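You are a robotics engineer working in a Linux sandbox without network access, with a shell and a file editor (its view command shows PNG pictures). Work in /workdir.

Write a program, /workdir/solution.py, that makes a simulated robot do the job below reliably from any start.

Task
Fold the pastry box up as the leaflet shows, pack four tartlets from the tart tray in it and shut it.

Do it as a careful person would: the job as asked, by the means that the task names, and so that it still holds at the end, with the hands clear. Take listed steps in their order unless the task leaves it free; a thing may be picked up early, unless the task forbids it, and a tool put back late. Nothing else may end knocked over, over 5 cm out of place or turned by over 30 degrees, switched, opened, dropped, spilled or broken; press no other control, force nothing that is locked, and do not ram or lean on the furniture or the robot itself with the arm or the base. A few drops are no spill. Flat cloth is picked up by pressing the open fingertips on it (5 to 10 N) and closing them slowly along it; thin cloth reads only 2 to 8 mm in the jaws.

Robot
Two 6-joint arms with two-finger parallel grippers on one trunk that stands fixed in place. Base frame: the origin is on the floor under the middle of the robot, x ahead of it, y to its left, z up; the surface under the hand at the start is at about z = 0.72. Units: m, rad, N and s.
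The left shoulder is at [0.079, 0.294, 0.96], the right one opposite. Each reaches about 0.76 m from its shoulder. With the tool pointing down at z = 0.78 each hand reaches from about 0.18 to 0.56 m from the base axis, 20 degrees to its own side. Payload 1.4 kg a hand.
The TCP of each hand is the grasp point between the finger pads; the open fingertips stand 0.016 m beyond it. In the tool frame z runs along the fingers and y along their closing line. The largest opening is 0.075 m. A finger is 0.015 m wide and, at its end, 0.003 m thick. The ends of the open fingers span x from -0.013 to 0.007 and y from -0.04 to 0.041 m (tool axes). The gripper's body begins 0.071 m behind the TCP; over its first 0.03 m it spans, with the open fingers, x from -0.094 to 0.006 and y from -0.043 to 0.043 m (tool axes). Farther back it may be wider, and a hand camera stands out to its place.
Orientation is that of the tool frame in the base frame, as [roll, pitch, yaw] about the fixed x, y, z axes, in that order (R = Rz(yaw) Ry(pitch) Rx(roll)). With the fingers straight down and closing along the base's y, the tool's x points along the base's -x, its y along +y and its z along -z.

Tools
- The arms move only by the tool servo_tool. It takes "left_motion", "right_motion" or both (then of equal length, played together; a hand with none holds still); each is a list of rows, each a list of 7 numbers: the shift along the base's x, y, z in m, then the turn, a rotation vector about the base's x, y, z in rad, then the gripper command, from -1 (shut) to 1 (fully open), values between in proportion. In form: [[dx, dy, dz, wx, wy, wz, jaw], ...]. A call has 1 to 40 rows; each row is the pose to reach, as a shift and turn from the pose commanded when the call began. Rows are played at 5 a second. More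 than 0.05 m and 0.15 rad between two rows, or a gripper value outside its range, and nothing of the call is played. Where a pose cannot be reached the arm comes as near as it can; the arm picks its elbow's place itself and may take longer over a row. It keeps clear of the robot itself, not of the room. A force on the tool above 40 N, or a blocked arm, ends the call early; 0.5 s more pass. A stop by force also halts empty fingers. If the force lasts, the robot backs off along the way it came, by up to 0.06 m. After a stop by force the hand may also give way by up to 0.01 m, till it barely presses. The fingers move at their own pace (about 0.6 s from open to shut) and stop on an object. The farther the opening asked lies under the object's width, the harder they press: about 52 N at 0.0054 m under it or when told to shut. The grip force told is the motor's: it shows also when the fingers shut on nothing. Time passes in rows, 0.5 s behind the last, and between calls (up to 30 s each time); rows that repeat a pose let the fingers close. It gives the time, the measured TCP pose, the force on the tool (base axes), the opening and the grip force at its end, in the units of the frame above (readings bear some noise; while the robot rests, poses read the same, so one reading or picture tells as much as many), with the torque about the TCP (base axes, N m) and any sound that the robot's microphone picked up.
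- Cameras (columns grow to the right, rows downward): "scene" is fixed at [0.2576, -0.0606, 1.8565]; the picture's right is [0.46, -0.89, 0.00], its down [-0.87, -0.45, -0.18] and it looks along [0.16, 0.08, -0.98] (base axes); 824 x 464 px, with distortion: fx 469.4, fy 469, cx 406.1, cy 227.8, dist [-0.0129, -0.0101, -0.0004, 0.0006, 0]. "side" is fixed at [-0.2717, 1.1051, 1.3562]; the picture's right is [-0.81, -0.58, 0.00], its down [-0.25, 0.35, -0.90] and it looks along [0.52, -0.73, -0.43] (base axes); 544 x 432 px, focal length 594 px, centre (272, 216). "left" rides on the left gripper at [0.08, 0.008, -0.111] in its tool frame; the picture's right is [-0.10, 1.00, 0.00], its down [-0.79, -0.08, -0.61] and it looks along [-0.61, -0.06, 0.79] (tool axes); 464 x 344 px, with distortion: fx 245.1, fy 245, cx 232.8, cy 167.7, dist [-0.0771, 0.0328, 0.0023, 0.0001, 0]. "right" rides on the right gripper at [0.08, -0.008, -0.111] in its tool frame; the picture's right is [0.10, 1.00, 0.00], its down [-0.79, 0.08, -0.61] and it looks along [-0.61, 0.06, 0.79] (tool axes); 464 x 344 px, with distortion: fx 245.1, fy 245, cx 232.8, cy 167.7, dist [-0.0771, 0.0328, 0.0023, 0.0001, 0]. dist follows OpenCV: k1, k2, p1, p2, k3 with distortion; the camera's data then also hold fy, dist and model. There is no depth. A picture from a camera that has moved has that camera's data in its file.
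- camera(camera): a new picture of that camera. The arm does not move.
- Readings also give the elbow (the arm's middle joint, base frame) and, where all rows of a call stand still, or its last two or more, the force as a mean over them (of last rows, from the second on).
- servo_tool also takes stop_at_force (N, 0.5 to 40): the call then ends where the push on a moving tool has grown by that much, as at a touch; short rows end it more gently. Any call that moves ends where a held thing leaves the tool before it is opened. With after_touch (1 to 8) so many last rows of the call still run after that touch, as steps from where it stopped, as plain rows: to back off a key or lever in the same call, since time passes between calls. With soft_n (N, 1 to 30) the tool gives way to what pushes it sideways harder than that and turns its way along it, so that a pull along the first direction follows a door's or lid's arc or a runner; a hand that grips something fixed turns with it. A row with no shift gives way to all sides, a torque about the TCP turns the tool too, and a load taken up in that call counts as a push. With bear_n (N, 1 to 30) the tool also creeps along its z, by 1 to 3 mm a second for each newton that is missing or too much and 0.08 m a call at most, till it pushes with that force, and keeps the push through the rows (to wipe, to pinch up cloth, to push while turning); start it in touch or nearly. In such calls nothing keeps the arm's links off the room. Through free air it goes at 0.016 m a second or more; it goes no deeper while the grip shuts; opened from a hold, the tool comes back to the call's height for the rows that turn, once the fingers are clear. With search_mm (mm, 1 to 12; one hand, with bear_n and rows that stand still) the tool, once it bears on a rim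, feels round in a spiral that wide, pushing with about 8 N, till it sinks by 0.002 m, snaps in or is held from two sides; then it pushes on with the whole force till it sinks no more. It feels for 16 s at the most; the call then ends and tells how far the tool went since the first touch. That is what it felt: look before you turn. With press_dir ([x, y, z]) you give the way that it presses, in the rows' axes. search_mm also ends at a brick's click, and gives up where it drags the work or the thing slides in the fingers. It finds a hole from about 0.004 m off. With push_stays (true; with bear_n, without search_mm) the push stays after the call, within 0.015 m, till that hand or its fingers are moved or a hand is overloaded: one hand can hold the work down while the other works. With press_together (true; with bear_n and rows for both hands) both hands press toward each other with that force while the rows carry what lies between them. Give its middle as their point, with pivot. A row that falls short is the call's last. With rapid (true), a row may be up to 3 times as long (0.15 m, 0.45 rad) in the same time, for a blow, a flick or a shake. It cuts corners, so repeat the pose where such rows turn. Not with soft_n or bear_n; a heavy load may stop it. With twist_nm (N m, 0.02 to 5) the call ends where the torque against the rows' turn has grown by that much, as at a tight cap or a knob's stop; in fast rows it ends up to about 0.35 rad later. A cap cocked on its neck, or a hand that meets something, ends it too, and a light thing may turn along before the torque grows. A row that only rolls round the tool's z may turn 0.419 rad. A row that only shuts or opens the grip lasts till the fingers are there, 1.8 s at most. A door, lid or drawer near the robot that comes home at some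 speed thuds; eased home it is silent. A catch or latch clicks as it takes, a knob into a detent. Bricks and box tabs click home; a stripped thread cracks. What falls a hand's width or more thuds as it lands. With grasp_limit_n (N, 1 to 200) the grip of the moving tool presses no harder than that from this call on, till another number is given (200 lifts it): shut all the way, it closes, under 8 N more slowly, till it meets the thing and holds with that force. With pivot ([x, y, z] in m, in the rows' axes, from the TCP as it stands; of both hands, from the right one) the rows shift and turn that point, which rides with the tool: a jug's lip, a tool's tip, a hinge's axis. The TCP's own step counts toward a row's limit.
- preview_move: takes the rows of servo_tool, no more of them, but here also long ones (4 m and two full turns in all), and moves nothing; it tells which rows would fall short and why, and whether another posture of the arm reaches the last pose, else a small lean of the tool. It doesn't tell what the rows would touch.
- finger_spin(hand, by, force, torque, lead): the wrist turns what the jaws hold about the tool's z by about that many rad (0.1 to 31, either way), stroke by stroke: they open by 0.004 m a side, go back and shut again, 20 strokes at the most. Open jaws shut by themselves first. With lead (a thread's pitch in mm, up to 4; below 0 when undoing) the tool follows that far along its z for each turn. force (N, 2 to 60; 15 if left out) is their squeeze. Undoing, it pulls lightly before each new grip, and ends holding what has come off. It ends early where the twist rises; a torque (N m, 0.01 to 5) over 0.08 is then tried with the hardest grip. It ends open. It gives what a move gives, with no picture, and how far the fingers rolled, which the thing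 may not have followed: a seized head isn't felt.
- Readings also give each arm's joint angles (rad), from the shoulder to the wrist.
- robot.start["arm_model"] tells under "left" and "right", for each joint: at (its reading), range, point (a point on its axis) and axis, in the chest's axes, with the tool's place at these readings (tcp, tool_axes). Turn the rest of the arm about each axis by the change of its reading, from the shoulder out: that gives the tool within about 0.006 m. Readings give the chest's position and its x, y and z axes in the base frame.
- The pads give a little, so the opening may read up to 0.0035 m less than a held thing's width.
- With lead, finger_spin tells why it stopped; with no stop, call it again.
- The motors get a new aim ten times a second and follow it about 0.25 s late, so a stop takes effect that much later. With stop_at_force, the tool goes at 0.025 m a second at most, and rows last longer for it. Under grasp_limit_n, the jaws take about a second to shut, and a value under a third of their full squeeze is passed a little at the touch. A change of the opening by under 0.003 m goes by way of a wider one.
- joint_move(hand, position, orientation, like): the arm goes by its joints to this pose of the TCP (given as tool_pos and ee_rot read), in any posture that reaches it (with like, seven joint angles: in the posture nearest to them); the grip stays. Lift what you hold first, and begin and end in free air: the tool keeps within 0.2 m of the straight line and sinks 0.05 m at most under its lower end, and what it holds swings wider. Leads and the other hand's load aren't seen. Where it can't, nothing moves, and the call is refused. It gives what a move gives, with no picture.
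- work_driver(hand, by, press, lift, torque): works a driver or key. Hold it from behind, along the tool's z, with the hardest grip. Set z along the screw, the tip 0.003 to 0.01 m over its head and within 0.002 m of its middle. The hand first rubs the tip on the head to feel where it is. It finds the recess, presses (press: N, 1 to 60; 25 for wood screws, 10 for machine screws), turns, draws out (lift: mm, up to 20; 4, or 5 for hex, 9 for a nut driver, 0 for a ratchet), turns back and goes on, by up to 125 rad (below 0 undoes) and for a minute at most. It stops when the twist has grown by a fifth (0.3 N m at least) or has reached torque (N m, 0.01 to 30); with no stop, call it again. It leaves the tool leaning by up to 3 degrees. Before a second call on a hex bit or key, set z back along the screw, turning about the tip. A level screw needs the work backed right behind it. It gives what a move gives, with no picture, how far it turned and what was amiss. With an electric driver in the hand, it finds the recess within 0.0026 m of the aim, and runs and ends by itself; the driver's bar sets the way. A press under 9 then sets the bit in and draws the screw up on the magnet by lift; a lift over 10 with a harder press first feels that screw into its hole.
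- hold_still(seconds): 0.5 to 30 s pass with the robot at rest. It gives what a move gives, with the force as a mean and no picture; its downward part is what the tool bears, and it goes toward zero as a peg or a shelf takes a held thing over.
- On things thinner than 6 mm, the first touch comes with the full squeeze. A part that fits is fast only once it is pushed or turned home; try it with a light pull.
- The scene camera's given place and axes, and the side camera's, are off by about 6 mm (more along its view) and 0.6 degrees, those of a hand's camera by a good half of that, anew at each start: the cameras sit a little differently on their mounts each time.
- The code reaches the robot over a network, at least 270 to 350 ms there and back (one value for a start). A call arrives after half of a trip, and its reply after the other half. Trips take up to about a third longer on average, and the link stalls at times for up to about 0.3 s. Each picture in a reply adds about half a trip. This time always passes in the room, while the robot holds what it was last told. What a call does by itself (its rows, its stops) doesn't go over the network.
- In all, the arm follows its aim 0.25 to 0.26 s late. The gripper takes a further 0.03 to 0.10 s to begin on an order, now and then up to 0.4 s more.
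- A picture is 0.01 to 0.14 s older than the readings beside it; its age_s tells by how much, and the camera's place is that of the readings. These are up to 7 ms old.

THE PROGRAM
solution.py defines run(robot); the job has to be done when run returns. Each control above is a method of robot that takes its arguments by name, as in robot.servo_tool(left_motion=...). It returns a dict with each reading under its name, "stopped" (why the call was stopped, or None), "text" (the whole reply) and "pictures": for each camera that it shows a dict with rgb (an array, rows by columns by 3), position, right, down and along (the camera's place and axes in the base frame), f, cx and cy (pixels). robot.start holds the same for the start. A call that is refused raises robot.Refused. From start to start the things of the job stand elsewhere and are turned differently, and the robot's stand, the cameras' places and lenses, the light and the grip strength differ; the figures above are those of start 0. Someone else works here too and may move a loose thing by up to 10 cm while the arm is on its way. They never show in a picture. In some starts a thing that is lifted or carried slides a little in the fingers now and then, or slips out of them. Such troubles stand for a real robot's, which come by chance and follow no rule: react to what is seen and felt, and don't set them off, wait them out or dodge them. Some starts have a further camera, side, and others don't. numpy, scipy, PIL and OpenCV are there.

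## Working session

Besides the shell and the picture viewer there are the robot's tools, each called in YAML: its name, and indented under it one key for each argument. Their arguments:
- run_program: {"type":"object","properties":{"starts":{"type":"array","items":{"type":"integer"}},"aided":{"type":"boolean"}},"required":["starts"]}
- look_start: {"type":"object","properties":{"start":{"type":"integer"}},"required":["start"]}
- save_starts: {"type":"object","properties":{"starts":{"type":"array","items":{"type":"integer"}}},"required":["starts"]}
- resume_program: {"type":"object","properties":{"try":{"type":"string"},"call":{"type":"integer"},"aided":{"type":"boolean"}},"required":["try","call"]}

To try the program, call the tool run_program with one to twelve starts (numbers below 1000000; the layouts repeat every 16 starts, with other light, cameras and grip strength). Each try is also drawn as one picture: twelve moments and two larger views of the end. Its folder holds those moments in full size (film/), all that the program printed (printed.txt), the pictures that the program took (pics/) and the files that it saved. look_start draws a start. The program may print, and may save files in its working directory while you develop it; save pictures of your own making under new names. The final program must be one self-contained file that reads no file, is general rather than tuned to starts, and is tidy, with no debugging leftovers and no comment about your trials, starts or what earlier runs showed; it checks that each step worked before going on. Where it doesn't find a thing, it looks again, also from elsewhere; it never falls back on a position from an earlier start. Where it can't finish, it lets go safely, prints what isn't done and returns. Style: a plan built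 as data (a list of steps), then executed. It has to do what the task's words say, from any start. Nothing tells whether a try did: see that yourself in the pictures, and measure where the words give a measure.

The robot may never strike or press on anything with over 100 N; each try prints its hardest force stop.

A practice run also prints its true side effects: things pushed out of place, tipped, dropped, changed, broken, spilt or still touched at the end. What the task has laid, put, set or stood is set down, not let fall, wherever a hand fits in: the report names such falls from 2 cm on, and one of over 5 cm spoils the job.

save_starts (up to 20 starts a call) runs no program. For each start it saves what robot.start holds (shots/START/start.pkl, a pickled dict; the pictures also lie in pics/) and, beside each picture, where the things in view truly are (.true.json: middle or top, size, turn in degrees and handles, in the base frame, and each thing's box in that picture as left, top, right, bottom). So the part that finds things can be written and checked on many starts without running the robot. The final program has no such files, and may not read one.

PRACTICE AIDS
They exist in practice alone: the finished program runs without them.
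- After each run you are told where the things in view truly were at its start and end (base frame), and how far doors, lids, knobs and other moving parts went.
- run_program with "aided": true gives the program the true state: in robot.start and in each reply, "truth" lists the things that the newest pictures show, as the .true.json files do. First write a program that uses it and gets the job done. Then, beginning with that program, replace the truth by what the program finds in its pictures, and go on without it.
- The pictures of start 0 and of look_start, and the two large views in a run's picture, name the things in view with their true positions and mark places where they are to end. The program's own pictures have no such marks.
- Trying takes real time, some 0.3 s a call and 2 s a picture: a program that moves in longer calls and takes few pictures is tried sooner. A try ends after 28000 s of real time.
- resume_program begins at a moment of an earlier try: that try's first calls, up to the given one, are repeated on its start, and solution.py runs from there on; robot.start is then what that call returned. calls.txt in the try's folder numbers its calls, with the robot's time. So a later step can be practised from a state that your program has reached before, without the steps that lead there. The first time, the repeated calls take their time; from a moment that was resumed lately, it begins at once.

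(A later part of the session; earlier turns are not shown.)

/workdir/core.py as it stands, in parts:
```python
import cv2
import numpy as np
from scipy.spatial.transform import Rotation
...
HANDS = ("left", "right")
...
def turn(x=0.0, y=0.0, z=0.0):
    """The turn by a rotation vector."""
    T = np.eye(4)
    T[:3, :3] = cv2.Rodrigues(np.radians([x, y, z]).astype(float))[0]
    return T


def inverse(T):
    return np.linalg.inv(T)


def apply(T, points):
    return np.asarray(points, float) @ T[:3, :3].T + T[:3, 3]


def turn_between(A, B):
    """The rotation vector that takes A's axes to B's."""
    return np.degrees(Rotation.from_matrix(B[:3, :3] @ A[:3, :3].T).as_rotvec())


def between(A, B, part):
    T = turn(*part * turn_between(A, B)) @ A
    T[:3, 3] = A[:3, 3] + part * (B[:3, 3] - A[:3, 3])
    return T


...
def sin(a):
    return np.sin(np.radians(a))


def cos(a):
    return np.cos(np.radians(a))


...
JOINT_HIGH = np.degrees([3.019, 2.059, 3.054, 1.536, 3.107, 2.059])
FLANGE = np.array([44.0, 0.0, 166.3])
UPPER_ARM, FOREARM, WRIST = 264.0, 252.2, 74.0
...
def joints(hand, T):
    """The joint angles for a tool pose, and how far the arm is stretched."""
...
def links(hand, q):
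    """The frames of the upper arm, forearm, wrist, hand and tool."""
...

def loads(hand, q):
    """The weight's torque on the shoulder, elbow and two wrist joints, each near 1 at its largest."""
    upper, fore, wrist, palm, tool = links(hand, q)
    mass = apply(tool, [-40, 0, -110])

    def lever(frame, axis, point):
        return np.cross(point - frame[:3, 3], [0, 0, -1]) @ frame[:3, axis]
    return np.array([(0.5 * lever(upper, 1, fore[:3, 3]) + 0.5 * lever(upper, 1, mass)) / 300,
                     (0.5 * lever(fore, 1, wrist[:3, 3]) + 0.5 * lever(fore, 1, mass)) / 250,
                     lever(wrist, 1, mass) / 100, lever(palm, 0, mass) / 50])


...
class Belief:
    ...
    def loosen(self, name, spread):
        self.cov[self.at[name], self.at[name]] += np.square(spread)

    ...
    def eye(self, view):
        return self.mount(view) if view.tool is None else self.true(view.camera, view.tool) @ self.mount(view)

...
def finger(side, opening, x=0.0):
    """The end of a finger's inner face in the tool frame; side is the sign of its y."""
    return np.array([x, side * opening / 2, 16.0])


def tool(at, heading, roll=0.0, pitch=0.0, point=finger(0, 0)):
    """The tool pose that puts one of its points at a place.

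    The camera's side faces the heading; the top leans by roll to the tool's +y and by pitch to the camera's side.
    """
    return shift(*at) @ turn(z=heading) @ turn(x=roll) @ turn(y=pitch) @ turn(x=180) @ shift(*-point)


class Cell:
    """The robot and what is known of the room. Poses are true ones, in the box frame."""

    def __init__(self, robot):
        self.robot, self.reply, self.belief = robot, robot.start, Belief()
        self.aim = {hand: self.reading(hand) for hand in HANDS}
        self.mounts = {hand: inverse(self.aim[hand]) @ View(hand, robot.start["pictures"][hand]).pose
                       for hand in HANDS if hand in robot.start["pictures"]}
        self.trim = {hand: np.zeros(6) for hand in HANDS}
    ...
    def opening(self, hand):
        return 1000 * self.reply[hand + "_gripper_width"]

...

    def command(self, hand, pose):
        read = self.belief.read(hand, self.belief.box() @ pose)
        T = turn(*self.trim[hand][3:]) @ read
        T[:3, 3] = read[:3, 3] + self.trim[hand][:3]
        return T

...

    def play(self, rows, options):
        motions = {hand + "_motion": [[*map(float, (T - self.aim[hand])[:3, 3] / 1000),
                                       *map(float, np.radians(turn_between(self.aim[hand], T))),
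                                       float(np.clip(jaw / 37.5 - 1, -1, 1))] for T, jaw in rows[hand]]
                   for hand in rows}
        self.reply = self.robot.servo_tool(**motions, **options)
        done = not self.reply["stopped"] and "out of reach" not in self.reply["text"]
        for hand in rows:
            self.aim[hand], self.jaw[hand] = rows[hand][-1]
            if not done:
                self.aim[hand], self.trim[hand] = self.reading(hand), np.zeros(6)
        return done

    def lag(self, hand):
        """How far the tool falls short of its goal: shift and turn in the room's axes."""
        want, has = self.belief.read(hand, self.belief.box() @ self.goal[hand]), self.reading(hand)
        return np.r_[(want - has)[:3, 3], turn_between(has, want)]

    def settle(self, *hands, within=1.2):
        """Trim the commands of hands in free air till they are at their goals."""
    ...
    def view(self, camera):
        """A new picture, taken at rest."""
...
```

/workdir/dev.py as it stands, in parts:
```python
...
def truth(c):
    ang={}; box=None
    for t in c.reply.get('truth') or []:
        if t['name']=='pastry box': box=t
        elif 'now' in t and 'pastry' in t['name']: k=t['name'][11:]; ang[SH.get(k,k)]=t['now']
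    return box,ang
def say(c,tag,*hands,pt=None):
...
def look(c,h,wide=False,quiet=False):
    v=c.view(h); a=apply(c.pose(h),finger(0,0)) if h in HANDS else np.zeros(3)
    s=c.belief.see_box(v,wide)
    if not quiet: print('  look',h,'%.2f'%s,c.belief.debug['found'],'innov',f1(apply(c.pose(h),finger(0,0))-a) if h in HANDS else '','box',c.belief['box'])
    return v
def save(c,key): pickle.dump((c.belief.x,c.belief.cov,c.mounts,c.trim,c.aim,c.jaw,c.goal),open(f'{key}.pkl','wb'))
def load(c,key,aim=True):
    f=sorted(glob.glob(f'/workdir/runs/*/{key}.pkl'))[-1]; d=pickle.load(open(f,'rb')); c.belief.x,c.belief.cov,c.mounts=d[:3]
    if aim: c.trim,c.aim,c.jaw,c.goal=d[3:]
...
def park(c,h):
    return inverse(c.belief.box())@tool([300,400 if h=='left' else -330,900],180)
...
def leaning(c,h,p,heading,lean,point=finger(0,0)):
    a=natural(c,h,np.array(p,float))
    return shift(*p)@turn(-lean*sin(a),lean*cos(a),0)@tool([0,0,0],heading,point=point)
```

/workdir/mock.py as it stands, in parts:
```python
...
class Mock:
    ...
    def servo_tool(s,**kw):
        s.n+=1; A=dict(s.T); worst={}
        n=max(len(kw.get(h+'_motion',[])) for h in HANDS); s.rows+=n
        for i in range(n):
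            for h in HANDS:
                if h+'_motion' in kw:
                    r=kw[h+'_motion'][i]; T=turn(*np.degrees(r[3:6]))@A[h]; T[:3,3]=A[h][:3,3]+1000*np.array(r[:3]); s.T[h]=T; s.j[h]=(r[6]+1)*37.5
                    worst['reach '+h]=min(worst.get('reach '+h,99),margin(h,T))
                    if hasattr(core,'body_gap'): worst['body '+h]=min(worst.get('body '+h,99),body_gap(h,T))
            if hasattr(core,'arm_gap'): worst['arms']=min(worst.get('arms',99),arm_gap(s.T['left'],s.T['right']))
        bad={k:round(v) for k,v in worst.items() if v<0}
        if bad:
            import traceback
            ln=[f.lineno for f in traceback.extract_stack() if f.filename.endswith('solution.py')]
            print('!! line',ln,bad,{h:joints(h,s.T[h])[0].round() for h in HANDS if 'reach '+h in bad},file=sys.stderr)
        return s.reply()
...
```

```bash
cd /workdir; python3 - <<'EOF'
s=open('core.py').read()
s=s.replace('''def loads(hand, q):''','''def pushing(hand, T, force):
    """The pose to command so that the soft arm, standing at T, exerts this force with its fingertips."""
    q = joints(hand, T)[0]
    tips = [apply(links(hand, q + dq)[-1], [0, 0, 16]) for dq in np.r_[[np.zeros(6)], 0.01 * np.eye(6)]]
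    torque = (tips[1:] - tips[0]) / np.radians(0.01) / 1000 @ force
    return links(hand, q + np.degrees(torque / STIFFNESS))[-1] @ inverse(links(hand, q)[-1]) @ T


def loads(hand, q):''')
s=s.replace("FLANGE = np","STIFFNESS = np.array([80, 80, 80, 10, 10, 10.0])  # N m / rad\nFLANGE = np")
a=s.index("    def command(self, hand, pose):"); b=s.index("    def play(")
s=s[:a]+'''    def command(self, hand, leg):
        box = self.belief.box()
        read = pushing(hand, self.belief.read(hand, box @ leg.pose), box[:3, :3] @ leg.push)
        T = turn(*self.trim[hand][3:]) @ read
        T[:3, 3] = read[:3, 3] + self.trim[hand][:3]
        return T

    def move(self, speed=150, **paths):
        """Play the hands' paths together, leg by leg. Returns whether they ran to their ends."""
        options = {key: paths.pop(key) for key in list(paths) if key not in HANDS}
        rows = {hand: [] for hand in paths}
        last = {hand: (self.aim[hand], self.jaw[hand]) for hand in paths}
        for i in range(max(map(len, paths.values()))):
            ends = {}
            for hand, path in paths.items():
                leg = path[min(i, len(path) - 1)]
                leg = self.goal[hand] = Leg(*leg) if isinstance(leg, tuple) else Leg(leg)
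                ends[hand] = self.command(hand, leg), last[hand][1] if leg.jaw is None else leg.jaw
            count = 1 + int(max(max(np.linalg.norm((ends[h][0] - last[h][0])[:3, 3]) * 5 / speed,
                                    np.linalg.norm(turn_between(last[h][0], ends[h][0])) / min(8, 2 + speed / 12))
                                for h in paths))
            for hand in paths:
                (A, a), (B, b) = last[hand], ends[hand]
                rows[hand] += [(between(A, B, k / count), a + (b - a) * k / count) for k in range(1, count + 1)]
            last = ends
        for first in range(0, len(rows[hand]), 40):
            if not self.play({hand: rows[hand][first:first + 40] for hand in rows}, options):
                return False
        return True

'''+s[b:]
s=s.replace("self.belief.box() @ self.goal[hand])","self.belief.box() @ self.goal[hand].pose)")
s=s.replace('''class Cell:''','''# A leg of a path ends at a pose, with an opening (None: as before) and a force that the fingertips exert.
Leg = namedtuple("Leg", "pose jaw push", defaults=(None, (0, 0, 0)))


class Cell:''')
s=s.replace("import cv2\n","from collections import namedtuple\n\nimport cv2\n")
open('core.py','w').write(s)
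s=open('dev.py').read()
s+='''
_y=np.load('/workdir/col.npy')
def balls(h,T,j):
    F=list(links(h,joints(h,T)[0])); F[-1]=T; x=_y; P=[];R=[]
    def add(k,a,b,r,n,r2=None):
        u=np.linspace(0,1,n)[:,None]; P.append(apply(F[k],(1-u)*np.array(a)+u*np.array(b))); R.append(r+u[:,0]*((r if r2 is None else r2)-r))
    for s in(-1,1): add(4,[0,s*(j/2+3),8],[-40,s*(j/2+25),-55],8,4,8)
    add(4,[x[8],-50,-85],[x[8],50,-85],8,4)
    add(4,[x[12],-x[13],x[14]],[x[12],x[13],x[14]],x[15],4)
    add(4,[-44,0,x[16]],[-44,0,x[17]],x[18],3)
    add(4,[x[19],0,x[20]],[x[21],0,x[22]],x[23],3,x[24])
    add(2,[x[25],0,x[26]],[x[27],0,x[28]],x[29],3,x[30])
    add(1,[30,0,50],[225,0,62],45,6,30)
    return np.concatenate(P),np.concatenate(R)
def arm_gap(A,B,ja=0,jb=0):
    P,R=balls('left',A,ja);Q,S=balls('right',B,jb); return (np.linalg.norm(P[:,None]-Q,axis=2)-R[:,None]-S).min()
def body_gap(h,T,j=0):
    P,R=balls(h,T,j); q=np.abs(P-[-200,0,788])-[364,450,88]
    return (np.linalg.norm(np.maximum(q,0),axis=1)+np.minimum(q.max(1),0)-R).min()
'''
open('dev.py','w').write(s)
s=open('mock.py').read()
s=s.replace("if hasattr(core,'body_gap'): worst['body '+h]=min(worst.get('body '+h,99),body_gap(h,T))","worst['body '+h]=min(worst.get('body '+h,99),dev.body_gap(h,T,s.j[h])-8)")
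s=s.replace("if hasattr(core,'arm_gap'): worst['arms']=min(worst.get('arms',99),arm_gap(s.T['left'],s.T['right']))","worst['arms']=min(worst.get('arms',99),dev.arm_gap(s.T['left'],s.T['right'],s.j['left'],s.j['right'])-8)")
open('mock.py','w').write(s)
EOF
cat > solution.py <<'EOF'
import sys; sys.path.insert(0,'/workdir')
from dev import *
def run(robot):
    c=Cell(robot); load(c,'cal6',False)
    c.move(left=[park(c,'left')])
    Bp=lambda z:leaning(c,'right',[0,-75,z],225,30)
    c.move(right=[(Bp(90),0),Bp(12)]); c.settle('right')
    c.move(right=[Bp(2),(Bp(0),0,(0,0,-18))],speed=50); say(c,'hold','right')
    w=50; pt=finger(-1,w)
    for phi,H in ((10,4),(10,7),(20,7),(10,11)):
        A=lambda x,z:tool([x,65,z],100,-phi,15,point=pt)
        c.move(left=[(A(-128,70),w),A(-128,35)]); 
        c.belief.loosen('box',[10,10,3]); look(c,'left')
        c.move(left=[A(-126,10)]); c.settle('left')
        c.move(left=[(A(-124,0),w,(0,0,-2))],speed=40); say(c,f'phi{phi} H{H} down','left',pt=pt)
        c.move(left=[(A(-118,0),w,(H,0,-1))],speed=40); say(c,'in','left',pt=pt)
        for a,V in ((2,2),(8,3.5),(16,4.5),(30,4)):
            c.move(left=[(A(-81.5-37*cos(a),37*sin(a)),w,(H,0,V))],speed=20); say(c,f'up{a}','left',pt=pt)
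        a=truth(c)[1].get('LS',0)
        c.move(left=[A(-130,24)],speed=60); say(c,'off','left',pt=pt)
        if a>15: break
    c.view('side'); save(c,'s1')
EOF
python3 mock.py 6
```

```text
start 6 calls 39 rows 205
```

run_program:
  starts: [6]
  aided: true

```text
start 6: the program ran to its end; ended at 92 s after 53 calls; force stops 0; side effects: tart box is still touched; tart box front is still touched; picture: runs/033_start6/film.png
truly, at the start (base frame, m): pastry box middle [0.465, 0.142, 0.721], turned -3.0 degrees; tartlet middle [0.422, -0.109, 0.733], turned -98.0 degrees; pastry box inside top [0.465, 0.144, 0.723], turned -3.0 degrees; tartlet middle [0.499, -0.111, 0.733], turned -75.0 degrees; tartlet middle [0.649, -0.132, 0.733], turned -29.0 degrees; tartlet middle [0.573, -0.13, 0.733], turned -52.0 degrees; pastry box left front ear middle [0.359, 0.042, 0.721], turned to 0.0 degrees (shut 90.0, open 0.0); pastry box left side middle [0.365, 0.148, 0.721], turned to 0.0 degrees (shut 90.0, open 0.0); pastry box inner wall middle [0.456, -0.006, 0.721], turned to 0.0 degrees (shut 90.0, open 0.0); pastry box wall top middle [0.457, 0.015, 0.721], turned to 0.0 degrees (shut 90.0, open 0.0); pastry box left back ear middle [0.371, 0.252, 0.721], turned to 0.0 degrees (shut 90.0, open 0.0); tart tray middle [0.536, -0.12, 0.724], turned -98.0 degrees; pastry box front wall middle [0.459, 0.037, 0.721], turned to -0.0 degrees (shut 90.0, open 0.0); pastry box back wall middle [0.47, 0.247, 0.721], turned to -0.0 degrees (shut 90.0, open 0.0); hopper lid middle [0.46, -0.407, 0.736], turned -90.0 degrees; pastry box right front ear middle [0.558, 0.031, 0.721], turned to 0.0 degrees (shut 90.0, open 0.0)
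truly, at the end (base frame, m): pastry box middle [0.472, 0.142, 0.722], turned -6.0 degrees; tartlet middle [0.422, -0.109, 0.733], turned -98.0 degrees; pastry box inside top [0.472, 0.143, 0.723], turned -6.0 degrees; tartlet middle [0.499, -0.111, 0.733], turned -75.0 degrees; tartlet middle [0.649, -0.132, 0.733], turned -29.0 degrees; tartlet middle [0.573, -0.13, 0.733], turned -52.0 degrees; pastry box front wall middle [0.46, 0.037, 0.722], turned to 0.1 degrees (shut 90.0, open 0.0); pastry box wall top middle [0.458, 0.015, 0.722], turned to -0.0 degrees (shut 90.0, open 0.0); pastry box left back ear middle [0.384, 0.257, 0.722], turned to 0.1 degrees (shut 90.0, open 0.0); pastry box inner wall middle [0.456, -0.006, 0.722], turned to -0.0 degrees (shut 90.0, open 0.0); pastry box left side middle [0.372, 0.153, 0.722], turned to 0.0 degrees (shut 90.0, open 0.0); pastry box left front ear middle [0.361, 0.048, 0.722], turned to 0.1 degrees (shut 90.0, open 0.0); pastry box right front ear middle [0.56, 0.025, 0.722], turned to 0.1 degrees (shut 90.0, open 0.0); pastry box back wall middle [0.484, 0.246, 0.722], turned to -0.1 degrees (shut 90.0, open 0.0); pastry box left lid wing middle [0.405, 0.358, 0.722], turned to 0.0 degrees (shut 90.0, open 0.0); pastry box right side middle [0.572, 0.131, 0.722], turned to 0.0 degrees (shut 90.0, open 0.0)
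truly, parts that move: pastry box left front ear turns from 90 (shut) to 0 (open) degrees: 0 at the start, 0 to 0.1 on the way, 0.1 at the end; pastry box left side turns from 90 (shut) to 0 (open) degrees: 0 at the start, 0 to 0 on the way, 0 at the end; pastry box inner wall turns from 90 (shut) to 0 (open) degrees: 0 at the start, 0 to 0 on the way, -0 at the end; pastry box wall top turns from 90 (shut) to 0 (open) degrees: 0 at the start, 0 to 0 on the way, -0 at the end; pastry box left back ear turns from 90 (shut) to 0 (open) degrees: 0 at the start, 0 to 0.1 on the way, 0.1 at the end; pastry box front wall turns from 90 (shut) to 0 (open) degrees: -0 at the start, -0 to 0.1 on the way, 0.1 at the end; pastry box back wall turns from 90 (shut) to 0 (open) degrees: -0 at the start, -0.1 to -0 on the way, -0.1 at the end; pastry box right front ear turns from 90 (shut) to 0 (open) degrees: 0 at the start, 0 to 0.1 on the way, 0.1 at the end
hold | r -3.1 -79.9 1.1 F -2 -2 22 w0.0 g46 | box 8 -6 1 y-1 t0   
  look left 1.00 149 innov -1.7 -1.1 -3.8 box [452.5 153.2  -1.5]
phi10 H4 down | l -128.7 65.3 1.3 F -3 2 5 w49.7 | box 13 -11 2 y-2 t0   
in | l -113.6 65.7 2.2 F -4 2 4 w50.2 | box 14 -11 1 y-3 t0   
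up2 | l -112.7 65.0 3.2 F -4 0 2 w50.1 g2 | box 14 -11 1 y-3 t0   
up8 | l -71.2 54.5 21.7 F 3 -0 -1 w49.8 | box 15 -11 2 y-3 t0   
up16 | l -64.8 57.9 27.7 F -0 -0 -0 w49.8 | box 15 -11 2 y-3 t0   
up30 | l -63.1 58.2 34.9 F 0 -0 -1 w49.8 | box 15 -11 2 y-3 t0   
off | l -127.7 64.7 22.4 F 1 -1 -0 w49.8 | box 15 -11 2 y-3 t0   
  look left 0.99 151 innov -3.8 -2.9 -0.4 box [454.5 154.7  -2.3]
phi10 H7 down | l -129.4 66.4 1.0 F -3 1 6 w49.9 | box 13 -12 2 y-2 t0   
in | l -63.2 59.7 16.8 F -3 1 0 w49.8 | box 18 -12 2 y-4 t0   
up2 | l -48.1 60.3 25.8 F 0 -1 -1 w49.8 | box 18 -12 2 y-4 t0   
up8 | l -42.5 59.2 33.3 F -1 -0 -1 w49.8 | box 18 -12 2 y-4 t0   
up16 | l -36.7 57.7 42.7 F 3 1 -2 w49.8 | box 18 -12 2 y-4 t0   
up30 | l -36.8 59.0 48.0 F 0 -1 -0 w49.8 | box 18 -12 2 y-4 t0   
off | l -129.2 67.4 22.9 F 1 -0 -0 w49.8 | box 18 -12 2 y-4 t0   
  look left 0.95 162 innov -7.2 -3.8 -0.3 box [458.5 154.6  -4.4]
phi20 H7 down | l -129.7 65.5 1.5 F -4 1 10 w49.8 | box 14 -12 2 y-2 t0   
in | l -62.9 58.5 26.3 F 1 -0 2 w49.8 | box 14 -12 2 y-2 t0   
up2 | l -53.8 58.1 32.7 F 3 -1 -2 w49.8 | box 14 -12 2 y-2 t0   
up8 | l -46.5 58.2 41.8 F 0 -0 -2 w49.8 | box 14 -12 2 y-2 t0   
up16 | l -40.8 56.5 50.5 F 1 -0 -1 w49.8 | box 14 -12 2 y-2 t0   
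up30 | l -39.4 58.1 58.0 F -0 0 -1 w49.8 | box 14 -12 2 y-2 t0   
off | l -129.7 66.2 22.6 F 1 -1 0 w49.8 | box 14 -12 2 y-2 t0   
  look left 0.99 151 innov -1.2 -0.8 0.0 box [459.7 155.2  -4.5]
phi10 H11 down | l -131.5 65.4 0.7 F -1 1 8 w49.8 | box 13 -12 2 y-2 t0   
in | l -22.3 60.2 39.9 F -1 0 -0 w49.8 | box 13 -12 2 y-2 t0   
up2 | l -12.3 58.9 45.5 F 0 0 -0 w49.8 | box 13 -12 2 y-2 t0   
up8 | l -7.8 59.5 54.1 F 1 -1 -2 w49.8 | box 13 -12 2 y-2 t0   
up16 | l -3.5 58.6 62.1 F 1 -1 0 w49.8 | box 13 -12 2 y-2 t0   
up30 | l -2.8 58.9 69.6 F 0 0 -1 w49.8 | box 13 -12 2 y-2 t0   
off | l -129.5 64.7 24.2 F -2 1 1 w49.8 | box 13 -12 2 y-2 t0
```

```bash
cd /workdir; cat > solution.py <<'EOF'
import sys; sys.path.insert(0,'/workdir')
from dev import *
def run(robot):
    c=Cell(robot); load(c,'cal6',False); h='left'
    c.move(right=[park(c,'right')])
    X=-96; P=(0,0,-8)
    def T(y,z,lean,w): return tool([X,y,z],180,lean,point=finger(1,w))
    def pinch(ay,th,hh):
        ey,ez=-83-47*cos(th),0.5+47*sin(th); d=np.hypot(ay-ey,ez-3); w=np.sqrt(d*d-hh*hh)
        return T(ay,3,np.degrees(np.arctan2(ez-3,ay-ey)-np.arctan2(hh,w)),w)
    c.move(left=[(T(-63,90,-3,73),73),T(-63,40,-3,73)])
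    c.belief.loosen('box',[10,10,3]); look(c,h)
    c.move(left=[T(-63,12,-3,73)]); c.settle(h)
    c.move(left=[T(-63,3,-4,73),(T(-63,3,-4,73),73,P)],speed=40); say(c,'down',h,pt=finger(1,73))
    c.move(left=[(T(-63,3,-4,67),0,P)]*4,speed=40,grasp_limit_n=5); say(c,'close',h,pt=finger(1,c.opening(h)))
    for th in (8,20,35,50):
        c.move(left=[(pinch(-63,th,0),0,P)],speed=40); say(c,f'th{th}',h,pt=finger(1,c.opening(h)))
    c.move(left=[(pinch(-63,50,0),72,P),(T(-63,25,20,72),72),(T(-76,25,-10,62),62)],speed=80); say(c,'open',h)
    e=truth(c)[1]['LFE']
    if e<10: return
    c.move(left=[T(-76,10,0,62)]); c.settle(h); 
    c.move(left=[T(-76,3,0,62),(T(-76,3,0,62),62,P)],speed=40); say(c,'down',h,pt=finger(1,62))
    hh=47*sin(e)-2.5
    c.move(left=[(pinch(-76,e,hh),0,P)]*4,speed=40); say(c,'close',h,pt=finger(1,c.opening(h)))
    for th in (e+10,e+20,e+30):
        c.move(left=[(pinch(-76,th,hh),0,P)],speed=40); say(c,f'th{th:.0f}',h,pt=finger(1,c.opening(h)))
    c.move(left=[(T(-79,5,10,3),0,(0,0,-3)),(T(-81,6,0,3),0)],speed=60); say(c,'clamp',h)
    c.view('side'); c.view(h); save(c,'s2')
EOF
python3 mock.py 6
```

```text
start 6 calls 10 rows 44
```

run_program:
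  starts: [6]
  aided: true

```text
start 6: the program ran to its end; ended at 39 s after 25 calls; force stops 0; side effects: none; picture: runs/034_start6/film.png
truly, at the start (base frame, m): pastry box middle [0.465, 0.142, 0.721], turned -3.0 degrees; tartlet middle [0.422, -0.109, 0.733], turned -98.0 degrees; pastry box inside top [0.465, 0.144, 0.723], turned -3.0 degrees; tartlet middle [0.499, -0.111, 0.733], turned -75.0 degrees; tartlet middle [0.649, -0.132, 0.733], turned -29.0 degrees; tartlet middle [0.573, -0.13, 0.733], turned -52.0 degrees; pastry box left front ear middle [0.359, 0.042, 0.721], turned to 0.0 degrees (shut 90.0, open 0.0); pastry box left side middle [0.365, 0.148, 0.721], turned to 0.0 degrees (shut 90.0, open 0.0); pastry box inner wall middle [0.456, -0.006, 0.721], turned to 0.0 degrees (shut 90.0, open 0.0); pastry box wall top middle [0.457, 0.015, 0.721], turned to 0.0 degrees (shut 90.0, open 0.0); pastry box left back ear middle [0.371, 0.252, 0.721], turned to 0.0 degrees (shut 90.0, open 0.0); tart tray middle [0.536, -0.12, 0.724], turned -98.0 degrees; pastry box front wall middle [0.459, 0.037, 0.721], turned to -0.0 degrees (shut 90.0, open 0.0); pastry box back wall middle [0.47, 0.247, 0.721], turned to -0.0 degrees (shut 90.0, open 0.0); hopper lid middle [0.46, -0.407, 0.736], turned -90.0 degrees; pastry box right front ear middle [0.558, 0.031, 0.721], turned to 0.0 degrees (shut 90.0, open 0.0)
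truly, at the end (base frame, m): pastry box middle [0.459, 0.154, 0.722], turned -5.0 degrees; tartlet middle [0.422, -0.109, 0.733], turned -98.0 degrees; pastry box inside top [0.459, 0.156, 0.723], turned -5.0 degrees; tartlet middle [0.499, -0.111, 0.733], turned -75.0 degrees; tartlet middle [0.649, -0.132, 0.733], turned -29.0 degrees; tartlet middle [0.573, -0.13, 0.733], turned -52.0 degrees; pastry box left front ear middle [0.35, 0.058, 0.724], turned to 6.6 degrees (shut 90.0, open 0.0); pastry box front wall middle [0.449, 0.05, 0.722], turned to 0.2 degrees (shut 90.0, open 0.0); pastry box wall top middle [0.447, 0.028, 0.722], turned to -0.0 degrees (shut 90.0, open 0.0); pastry box inner wall middle [0.445, 0.006, 0.722], turned to -0.0 degrees (shut 90.0, open 0.0); pastry box left side middle [0.359, 0.164, 0.722], turned to 0.0 degrees (shut 90.0, open 0.0); pastry box right front ear middle [0.549, 0.04, 0.722], turned to 0.0 degrees (shut 90.0, open 0.0); pastry box left back ear middle [0.37, 0.268, 0.722], turned to 0.0 degrees (shut 90.0, open 0.0); pastry box right side middle [0.559, 0.145, 0.722], turned to 0.0 degrees (shut 90.0, open 0.0); pastry box back wall middle [0.469, 0.259, 0.722], turned to -0.0 degrees (shut 90.0, open 0.0); tart tray middle [0.536, -0.12, 0.724], turned -98.0 degrees
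truly, parts that move: pastry box left front ear turns from 90 (shut) to 0 (open) degrees: 0 at the start, 0 to 35.5 on the way, 6.6 at the end; pastry box left side turns from 90 (shut) to 0 (open) degrees: 0 at the start, -0.2 to 0 on the way, 0 at the end; pastry box inner wall turns from 90 (shut) to 0 (open) degrees: 0 at the start, 0 to 0 on the way, -0 at the end; pastry box wall top turns from 90 (shut) to 0 (open) degrees: 0 at the start, 0 to 0 on the way, -0 at the end; pastry box left back ear turns from 90 (shut) to 0 (open) degrees: 0 at the start, 0 to 0 on the way, 0 at the end; pastry box front wall turns from 90 (shut) to 0 (open) degrees: -0 at the start, -0 to 0.2 on the way, 0.2 at the end; pastry box back wall turns from 90 (shut) to 0 (open) degrees: -0 at the start, -0.1 to -0 on the way, -0 at the end; pastry box right front ear turns from 90 (shut) to 0 (open) degrees: 0 at the start, 0 to 0 on the way, 0 at the end
  look left 0.87 113 innov 2.6 4.7 -0.1 box [452.2 146.5  -1.4]
down | l -96.4 -62.4 3.2 F -2 2 6 w75.0 | box 13 -4 1 y-2 t0   
close | l -95.3 -73.9 0.7 F -2 2 6 w53.8 | box 13 -2 1 y-2 t0   
th8 | l -93.9 -80.2 1.3 F 1 -3 5 w42.2 g3 | box 14 2 2 y-3 t0 LFE7  
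th20 | l -93.6 -76.9 2.9 F 3 -4 5 w42.0 g3 | box 13 5 2 y-3 t0 LFE14  
th35 | l -93.6 -73.7 3.5 F 1 -3 6 w42.0 g3 | box 13 6 2 y-3 t0 LFE25  
th50 | l -93.4 -69.9 3.9 F 3 -2 5 w42.0 g4 | box 12 8 2 y-3 t0 LFE36  
open | l -95.6 -107.0 22.6 F -3 2 0 w61.9 | box 10 14 2 y-4 t0 LFE12  
down | l -96.6 -74.4 0.5 F 3 -2 6 w61.9 | box 10 15 2 y-4 t0   
close | l -97.4 -78.5 0.7 F 3 -3 5 w40.2 | box 9 13 2 y-4 t0   
th22 | l -98.1 -84.7 1.9 F 1 -0 1 w15.5 | box 9 10 2 y-4 t0   
th32 | l -97.4 -89.1 2.4 F 2 -1 3 w0.0 g45 | box 8 5 2 y-4 t0   
th42 | l -96.8 -87.8 3.1 F 3 -2 1 w0.0 g45 | box 8 5 2 y-4 t0   
clamp | l -93.5 -84.9 11.4 F -2 1 0 w0.0 g45 | box 7 8 2 y-4 t0 LFE7
```

```bash
cd /workdir; cat > solution.py <<'EOF'
import sys; sys.path.insert(0,'/workdir')
from dev import *
def run(robot):
    c=Cell(robot); load(c,'cal6',False); h='left'
    c.move(right=[park(c,'right')])
    P=(0,0,-14)
    def T(x,z,lean,w,y=30): return tool([x,y,z],90,lean,point=finger(1,w))
    for lean0 in (-2,-4):
        c.move(left=[(T(-75,80,lean0,50),50),T(-75,40,lean0,50)])
        c.belief.loosen('box',[10,10,3]); look(c,h)
        c.move(left=[T(-74,12,lean0,50)]); c.settle(h)
        c.move(left=[T(-74,3,lean0,50),(T(-74,3,lean0,50),50,P)],speed=40,grasp_limit_n=200); say(c,'down',h,pt=finger(1,50))
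        for w in (44,40,36,32,28):
            c.move(left=[(T(-118.5+w,3,lean0,w),w,P)],speed=40); say(c,f'w{w}',h,pt=finger(1,c.opening(h)))
        w=c.opening(h)
        for a in (5,12,20,30):
            c.move(left=[(T(-118.5+w,2,a,w),28,P)],speed=40); say(c,f'a{a}',h,pt=finger(1,c.opening(h)))
        e=truth(c)[1].get('LS',0)
        c.move(left=[(T(-118.5+w,4,30,w),50),T(-75,50,20,50)],speed=60); say(c,'open',h)
        if e>20: break
    c.view('side'); c.view(h); save(c,'s2')
EOF
python3 mock.py 6
```

```text
start 6 calls 27 rows 89
```

run_program:
  starts: [6]
  aided: true

```text
start 6: the program ran to its end; ended at 53 s after 34 calls; force stops 0; side effects: none; picture: runs/035_start6/film.png
truly, at the start (base frame, m): pastry box middle [0.465, 0.142, 0.721], turned -3.0 degrees; tartlet middle [0.422, -0.109, 0.733], turned -98.0 degrees; pastry box inside top [0.465, 0.144, 0.723], turned -3.0 degrees; tartlet middle [0.499, -0.111, 0.733], turned -75.0 degrees; tartlet middle [0.649, -0.132, 0.733], turned -29.0 degrees; tartlet middle [0.573, -0.13, 0.733], turned -52.0 degrees; pastry box left front ear middle [0.359, 0.042, 0.721], turned to 0.0 degrees (shut 90.0, open 0.0); pastry box left side middle [0.365, 0.148, 0.721], turned to 0.0 degrees (shut 90.0, open 0.0); pastry box inner wall middle [0.456, -0.006, 0.721], turned to 0.0 degrees (shut 90.0, open 0.0); pastry box wall top middle [0.457, 0.015, 0.721], turned to 0.0 degrees (shut 90.0, open 0.0); pastry box left back ear middle [0.371, 0.252, 0.721], turned to 0.0 degrees (shut 90.0, open 0.0); tart tray middle [0.536, -0.12, 0.724], turned -98.0 degrees; pastry box front wall middle [0.459, 0.037, 0.721], turned to -0.0 degrees (shut 90.0, open 0.0);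 pastry box back wall middle [0.47, 0.247, 0.721], turned to -0.0 degrees (shut 90.0, open 0.0); hopper lid middle [0.46, -0.407, 0.736], turned -90.0 degrees; pastry box right front ear middle [0.558, 0.031, 0.721], turned to 0.0 degrees (shut 90.0, open 0.0)
truly, at the end (base frame, m): pastry box middle [0.466, 0.142, 0.721], turned -3.0 degrees; tartlet middle [0.422, -0.109, 0.733], turned -98.0 degrees; pastry box inside top [0.466, 0.144, 0.723], turned -3.0 degrees; tartlet middle [0.499, -0.111, 0.733], turned -75.0 degrees; tartlet middle [0.649, -0.132, 0.733], turned -29.0 degrees; tartlet middle [0.573, -0.13, 0.733], turned -52.0 degrees; pastry box left side middle [0.366, 0.148, 0.722], turned to 0.0 degrees (shut 90.0, open 0.0); pastry box left back ear middle [0.373, 0.252, 0.722], turned to 0.4 degrees (shut 90.0, open 0.0); pastry box back wall middle [0.472, 0.247, 0.721], turned to 0.0 degrees (shut 90.0, open 0.0); pastry box left front ear middle [0.36, 0.042, 0.722], turned to 0.3 degrees (shut 90.0, open 0.0); pastry box front wall middle [0.46, 0.037, 0.722], turned to 0.4 degrees (shut 90.0, open 0.0); pastry box left lid wing middle [0.387, 0.355, 0.722], turned to 0.0 degrees (shut 90.0, open 0.0); pastry box wall top middle [0.459, 0.015, 0.722], turned to -0.0 degrees (shut 90.0, open 0.0); pastry box right side middle [0.566, 0.136, 0.722], turned to 0.0 degrees (shut 90.0, open 0.0); pastry box lid middle [0.478, 0.347, 0.722], turned to -0.0 degrees (shut 90.0, open 0.0); pastry box inner wall middle [0.458, -0.007, 0.722], turned to -0.0 degrees (shut 90.0, open 0.0)
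truly, parts that move: pastry box left front ear turns from 90 (shut) to 0 (open) degrees: 0 at the start, 0 to 0.3 on the way, 0.3 at the end; pastry box left side turns from 90 (shut) to 0 (open) degrees: 0 at the start, 0 to 1.1 on the way, 0 at the end; pastry box inner wall turns from 90 (shut) to 0 (open) degrees: 0 at the start, 0 to 0 on the way, -0 at the end; pastry box wall top turns from 90 (shut) to 0 (open) degrees: 0 at the start, 0 to 0 on the way, -0 at the end; pastry box left back ear turns from 90 (shut) to 0 (open) degrees: 0 at the start, 0 to 0.4 on the way, 0.4 at the end; pastry box front wall turns from 90 (shut) to 0 (open) degrees: -0 at the start, -0 to 0.4 on the way, 0.4 at the end; pastry box back wall turns from 90 (shut) to 0 (open) degrees: -0 at the start, -0 to 0.2 on the way, 0 at the end; pastry box right front ear turns from 90 (shut) to 0 (open) degrees: 0 at the start, 0 to 0 on the way, 0 at the end
  look left 0.92 110 innov 0.2 3.5 -2.1 box [453.  149.7  -1.2]
down | l -77.9 29.3 -0.3 F -0 0 11 w50.0 | box 12 -7 1 y-2 t0   
w44 | l -78.6 29.5 -0.4 F -0 1 12 w44.0 | box 10 -8 1 y-2 t0   
w40 | l -79.6 28.5 -0.3 F 1 -1 13 w41.8 g10 | box 10 -8 1 y-2 t0   
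w36 | l -83.8 28.2 -0.1 F 1 -1 12 w36.3 g4 | box 11 -7 1 y-2 t0   
w32 | l -86.5 28.0 -0.3 F 1 -0 13 w33.3 g5 | box 12 -7 1 y-2 t0   
w28 | l -89.6 28.1 -0.2 F 1 -1 12 w29.3 g6 | box 13 -7 1 y-2 t0   
a5 | l -88.5 30.1 -0.7 F -0 0 11 w28.4 | box 13 -7 1 y-2 t0   
a12 | l -88.3 29.7 -1.4 F -3 1 13 w28.1 | box 13 -7 1 y-2 t0   
a20 | l -86.8 31.0 -2.2 F -3 1 14 w27.6 | box 13 -7 1 y-2 t0   
a30 | l -86.8 31.2 -3.0 F 0 -1 12 w27.5 | box 13 -7 1 y-2 t0   
open | l -101.3 30.9 55.2 F 4 -2 -2 w50.1 | box 13 -7 1 y-2 t0   
  look left 0.92 113 innov -0.9 1.9 -0.3 box [453.  148.   -1.4]
down | l -77.7 28.8 -0.3 F 1 -1 14 w50.1 | box 13 -6 1 y-2 t0   
w44 | l -79.7 29.3 -0.3 F -1 1 11 w44.7 | box 11 -6 1 y-2 t0   
w40 | l -80.0 27.6 -0.1 F 2 -2 13 w41.7 g7 | box 10 -6 1 y-2 t0   
w36 | l -83.9 28.3 -0.5 F 0 -0 13 w36.8 g6 | box 12 -6 1 y-2 t0   
w32 | l -86.8 28.8 -0.4 F 1 -1 12 w33.3 g9 | box 12 -6 1 y-2 t0 LS1  
w28 | l -90.1 28.3 -0.2 F -0 0 10 w29.7 g9 | box 13 -6 1 y-2 t0   
a5 | l -89.6 30.3 -1.0 F -1 -0 12 w27.9 | box 13 -6 1 y-2 t0   
a12 | l -88.3 30.7 -1.3 F -1 1 11 w27.8 | box 13 -6 1 y-2 t0   
a20 | l -87.7 31.5 -2.0 F -3 2 12 w27.7 | box 13 -6 1 y-2 t0   
a30 | l -86.9 32.2 -3.4 F -3 1 11 w27.8 | box 13 -6 1 y-2 t0   
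open | l -99.0 31.2 56.1 F 2 -0 0 w49.6 | box 13 -6 1 y-2 t0
```

```bash
cd /workdir; cat > solution.py <<'EOF'
import sys; sys.path.insert(0,'/workdir')
from dev import *
def run(robot):
    c=Cell(robot); load(c,'cal6',False); h='left'
    c.move(right=[park(c,'right')])
    def T(x,z,lean,w,y=30): return tool([x,y,z],90,lean,point=finger(1,w))
    for Pz,N,w0,lean0 in ((22,12,56,-4),(28,16,56,-4),(28,22,72,-4),(28,16,56,-8)):
        P=(0,0,-Pz); x0=-123+w0
        c.move(left=[(T(x0,80,lean0,w0),w0),T(x0,40,lean0,w0)],grasp_limit_n=200)
        c.belief.loosen('box',[10,10,3]); look(c,h)
        c.move(left=[T(x0,12,lean0,w0)]); c.settle(h)
        c.move(left=[T(x0,3,lean0,w0),(T(x0,1,lean0,w0),w0,P)],speed=60); say(c,'down',h,pt=finger(1,w0))
        w=w0-5
        c.move(left=[(T(x0,1,lean0,w),0,P)]*2,speed=40,grasp_limit_n=N); w=c.opening(h); say(c,f'close',h,pt=finger(1,w))
        c.move(left=[(T(x0,1,30,w),0,P)],speed=200); say(c,f'roll',h,pt=finger(1,c.opening(h)))
        c.move(left=[(T(x0,4,30,w),w0),T(-75,50,20,w0)],speed=60); say(c,'open',h)
        if truth(c)[1].get('LS',0)>8: break
    c.view('side'); c.view(h); save(c,'s2')
EOF
python3 mock.py 6
```

```text
start 6 calls 25 rows 154
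```

run_program:
  starts: [6]
  aided: true

```text
start 6: the program ran to its end; ended at 20 s after 11 calls; force stops 0; side effects: none; picture: runs/036_start6/film.png
truly, at the start (base frame, m): pastry box middle [0.465, 0.142, 0.721], turned -3.0 degrees; tartlet middle [0.422, -0.109, 0.733], turned -98.0 degrees; pastry box inside top [0.465, 0.144, 0.723], turned -3.0 degrees; tartlet middle [0.499, -0.111, 0.733], turned -75.0 degrees; tartlet middle [0.649, -0.132, 0.733], turned -29.0 degrees; tartlet middle [0.573, -0.13, 0.733], turned -52.0 degrees; pastry box left front ear middle [0.359, 0.042, 0.721], turned to 0.0 degrees (shut 90.0, open 0.0); pastry box left side middle [0.365, 0.148, 0.721], turned to 0.0 degrees (shut 90.0, open 0.0); pastry box inner wall middle [0.456, -0.006, 0.721], turned to 0.0 degrees (shut 90.0, open 0.0); pastry box wall top middle [0.457, 0.015, 0.721], turned to 0.0 degrees (shut 90.0, open 0.0); pastry box left back ear middle [0.371, 0.252, 0.721], turned to 0.0 degrees (shut 90.0, open 0.0); tart tray middle [0.536, -0.12, 0.724], turned -98.0 degrees; pastry box front wall middle [0.459, 0.037, 0.721], turned to -0.0 degrees (shut 90.0, open 0.0); pastry box back wall middle [0.47, 0.247, 0.721], turned to -0.0 degrees (shut 90.0, open 0.0); hopper lid middle [0.46, -0.407, 0.736], turned -90.0 degrees; pastry box right front ear middle [0.558, 0.031, 0.721], turned to 0.0 degrees (shut 90.0, open 0.0)
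truly, at the end (base frame, m): pastry box middle [0.46, 0.141, 0.721], turned -3.0 degrees; tartlet middle [0.422, -0.109, 0.733], turned -98.0 degrees; pastry box inside top [0.46, 0.143, 0.723], turned -3.0 degrees; tartlet middle [0.499, -0.111, 0.733], turned -75.0 degrees; tartlet middle [0.649, -0.132, 0.733], turned -29.0 degrees; tartlet middle [0.573, -0.13, 0.733], turned -52.0 degrees; pastry box left side middle [0.36, 0.147, 0.724], turned to 8.4 degrees (shut 90.0, open 0.0); pastry box left back ear middle [0.366, 0.251, 0.724], turned to 0.2 degrees (shut 90.0, open 0.0); pastry box back wall middle [0.466, 0.246, 0.722], turned to 0.1 degrees (shut 90.0, open 0.0); pastry box left front ear middle [0.354, 0.041, 0.724], turned to 0.0 degrees (shut 90.0, open 0.0); pastry box front wall middle [0.453, 0.036, 0.722], turned to 0.1 degrees (shut 90.0, open 0.0); pastry box left lid wing middle [0.381, 0.354, 0.722], turned to 0.0 degrees (shut 90.0, open 0.0); pastry box wall top middle [0.452, 0.014, 0.722], turned to -0.0 degrees (shut 90.0, open 0.0); pastry box right side middle [0.56, 0.135, 0.721], turned to 0.0 degrees (shut 90.0, open 0.0); pastry box lid middle [0.472, 0.346, 0.722], turned to -0.1 degrees (shut 90.0, open 0.0); pastry box inner wall middle [0.451, -0.007, 0.722], turned to -0.0 degrees (shut 90.0, open 0.0)
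truly, parts that move: pastry box left front ear turns from 90 (shut) to 0 (open) degrees: 0 at the start, 0 to 0 on the way, 0 at the end; pastry box left side turns from 90 (shut) to 0 (open) degrees: 0 at the start, 0 to 8.4 on the way, 8.4 at the end; pastry box inner wall turns from 90 (shut) to 0 (open) degrees: 0 at the start, 0 to 0 on the way, -0 at the end; pastry box wall top turns from 90 (shut) to 0 (open) degrees: 0 at the start, 0 to 0 on the way, -0 at the end; pastry box left back ear turns from 90 (shut) to 0 (open) degrees: 0 at the start, 0 to 0.2 on the way, 0.2 at the end; pastry box front wall turns from 90 (shut) to 0 (open) degrees: -0 at the start, -0 to 0.1 on the way, 0.1 at the end; pastry box back wall turns from 90 (shut) to 0 (open) degrees: -0 at the start, -0 to 0.2 on the way, 0.1 at the end; pastry box right front ear turns from 90 (shut) to 0 (open) degrees: 0 at the start, 0 to 0 on the way, 0 at the end
  look left 0.91 111 innov 0.4 3.7 -2.2 box [452.5 149.7  -1.2]
down | l -72.4 29.3 -2.6 F 2 -0 21 w55.5 | box 13 -7 1 y-2 t0   
close | l -75.6 29.7 -3.1 F 0 -1 22 w48.5 g16 | box 10 -7 1 y-2 t0   
roll | l -72.5 30.8 -5.2 F -2 1 18 w23.2 | box 8 -9 1 y-2 t0 LS8  
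open | l -104.5 30.8 55.9 F 2 -0 -1 w56.1 | box 8 -9 1 y-2 t0 LS8
```

```bash
cd /workdir; cat > solution.py <<'EOF'
import sys; sys.path.insert(0,'/workdir')
from dev import *
def run(robot):
    c=Cell(robot); load(c,'cal6',False); h='left'
    c.move(right=[park(c,'right')])
    def T(x,z,lean,w,y=30): return tool([x,y,z],90,lean,point=finger(1,w))
    def ang(): return truth(c)[1].get('LS',0)
    def approach(x0,lean0,w0):
        c.move(left=[(T(x0,80,lean0,w0),w0),T(x0,50,lean0,w0)],grasp_limit_n=200)
        c.belief.loosen('box',[10,10,3]); c.belief.loosen('LS',20); look(c,h); print('LS',c.belief['LS'],ang())
        c.move(left=[T(x0,12,lean0,w0)]); c.settle(h)
    for i in range(5):
        a=ang(); first=a<15
        Pz,N,w0,lean0=(22,12,56,-4) if first else (15,12,52,-8)
        P=(0,0,-Pz); x0=-81.5-37*cos(a)-3*sin(a)-6+w0
        approach(x0,lean0,w0)
        c.move(left=[T(x0,3,lean0,w0),(T(x0,1,lean0,w0),w0,P)],speed=60); say(c,'down',h,pt=finger(1,w0))
        w=w0-5
        c.move(left=[(T(x0,1,lean0,w),0,P)]*2,speed=40,grasp_limit_n=N); w=c.opening(h); say(c,f'close',h,pt=finger(1,w))
        c.move(left=[(T(x0,1,30,w),0,P)],speed=200); say(c,f'roll',h,pt=finger(1,c.opening(h)))
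        if not first:
            c.move(left=[(T(x0,1,30,10),0,P)],speed=60,grasp_limit_n=30); say(c,f'clamp',h,pt=finger(1,c.opening(h)))
        c.move(left=[(T(x0,4,30,w),w0),T(x0,6,0,w0),T(x0,50,0,w0)],speed=100); say(c,'open',h)
        if ang()>30: break
    save(c,'s2')
    x0=-41; w0=75; P=(0,0,-15)
    approach(x0-1,0,w0)
    c.move(left=[T(x0,3,0,w0),(T(x0,1,0,w0),w0,P)],speed=60); say(c,'down',h,pt=finger(1,w0))
    for th in (60,80,100,120,140,160,175):
        ex,ez=40+30*cos(th)+1.5*sin(th),30*sin(th)-1.5*cos(th)-1.5
        w=np.hypot(ex,ez); lean=min(35,np.degrees(np.arctan2(ez,ex)))
        c.move(left=[(T(x0,2,lean,w),w,P)],speed=80); say(c,f'th{th} {lean:.0f} {w:.0f}',h,pt=finger(1,c.opening(h)))
    c.view('side')
    c.move(left=[(T(x0,6,10,w),40),T(x0,70,10,w)],speed=60); say(c,'open',h)
    c.view('side'); c.view(h); save(c,'s3')
EOF
python3 mock.py 6
```

```text
start 6 calls 42 rows 186
```

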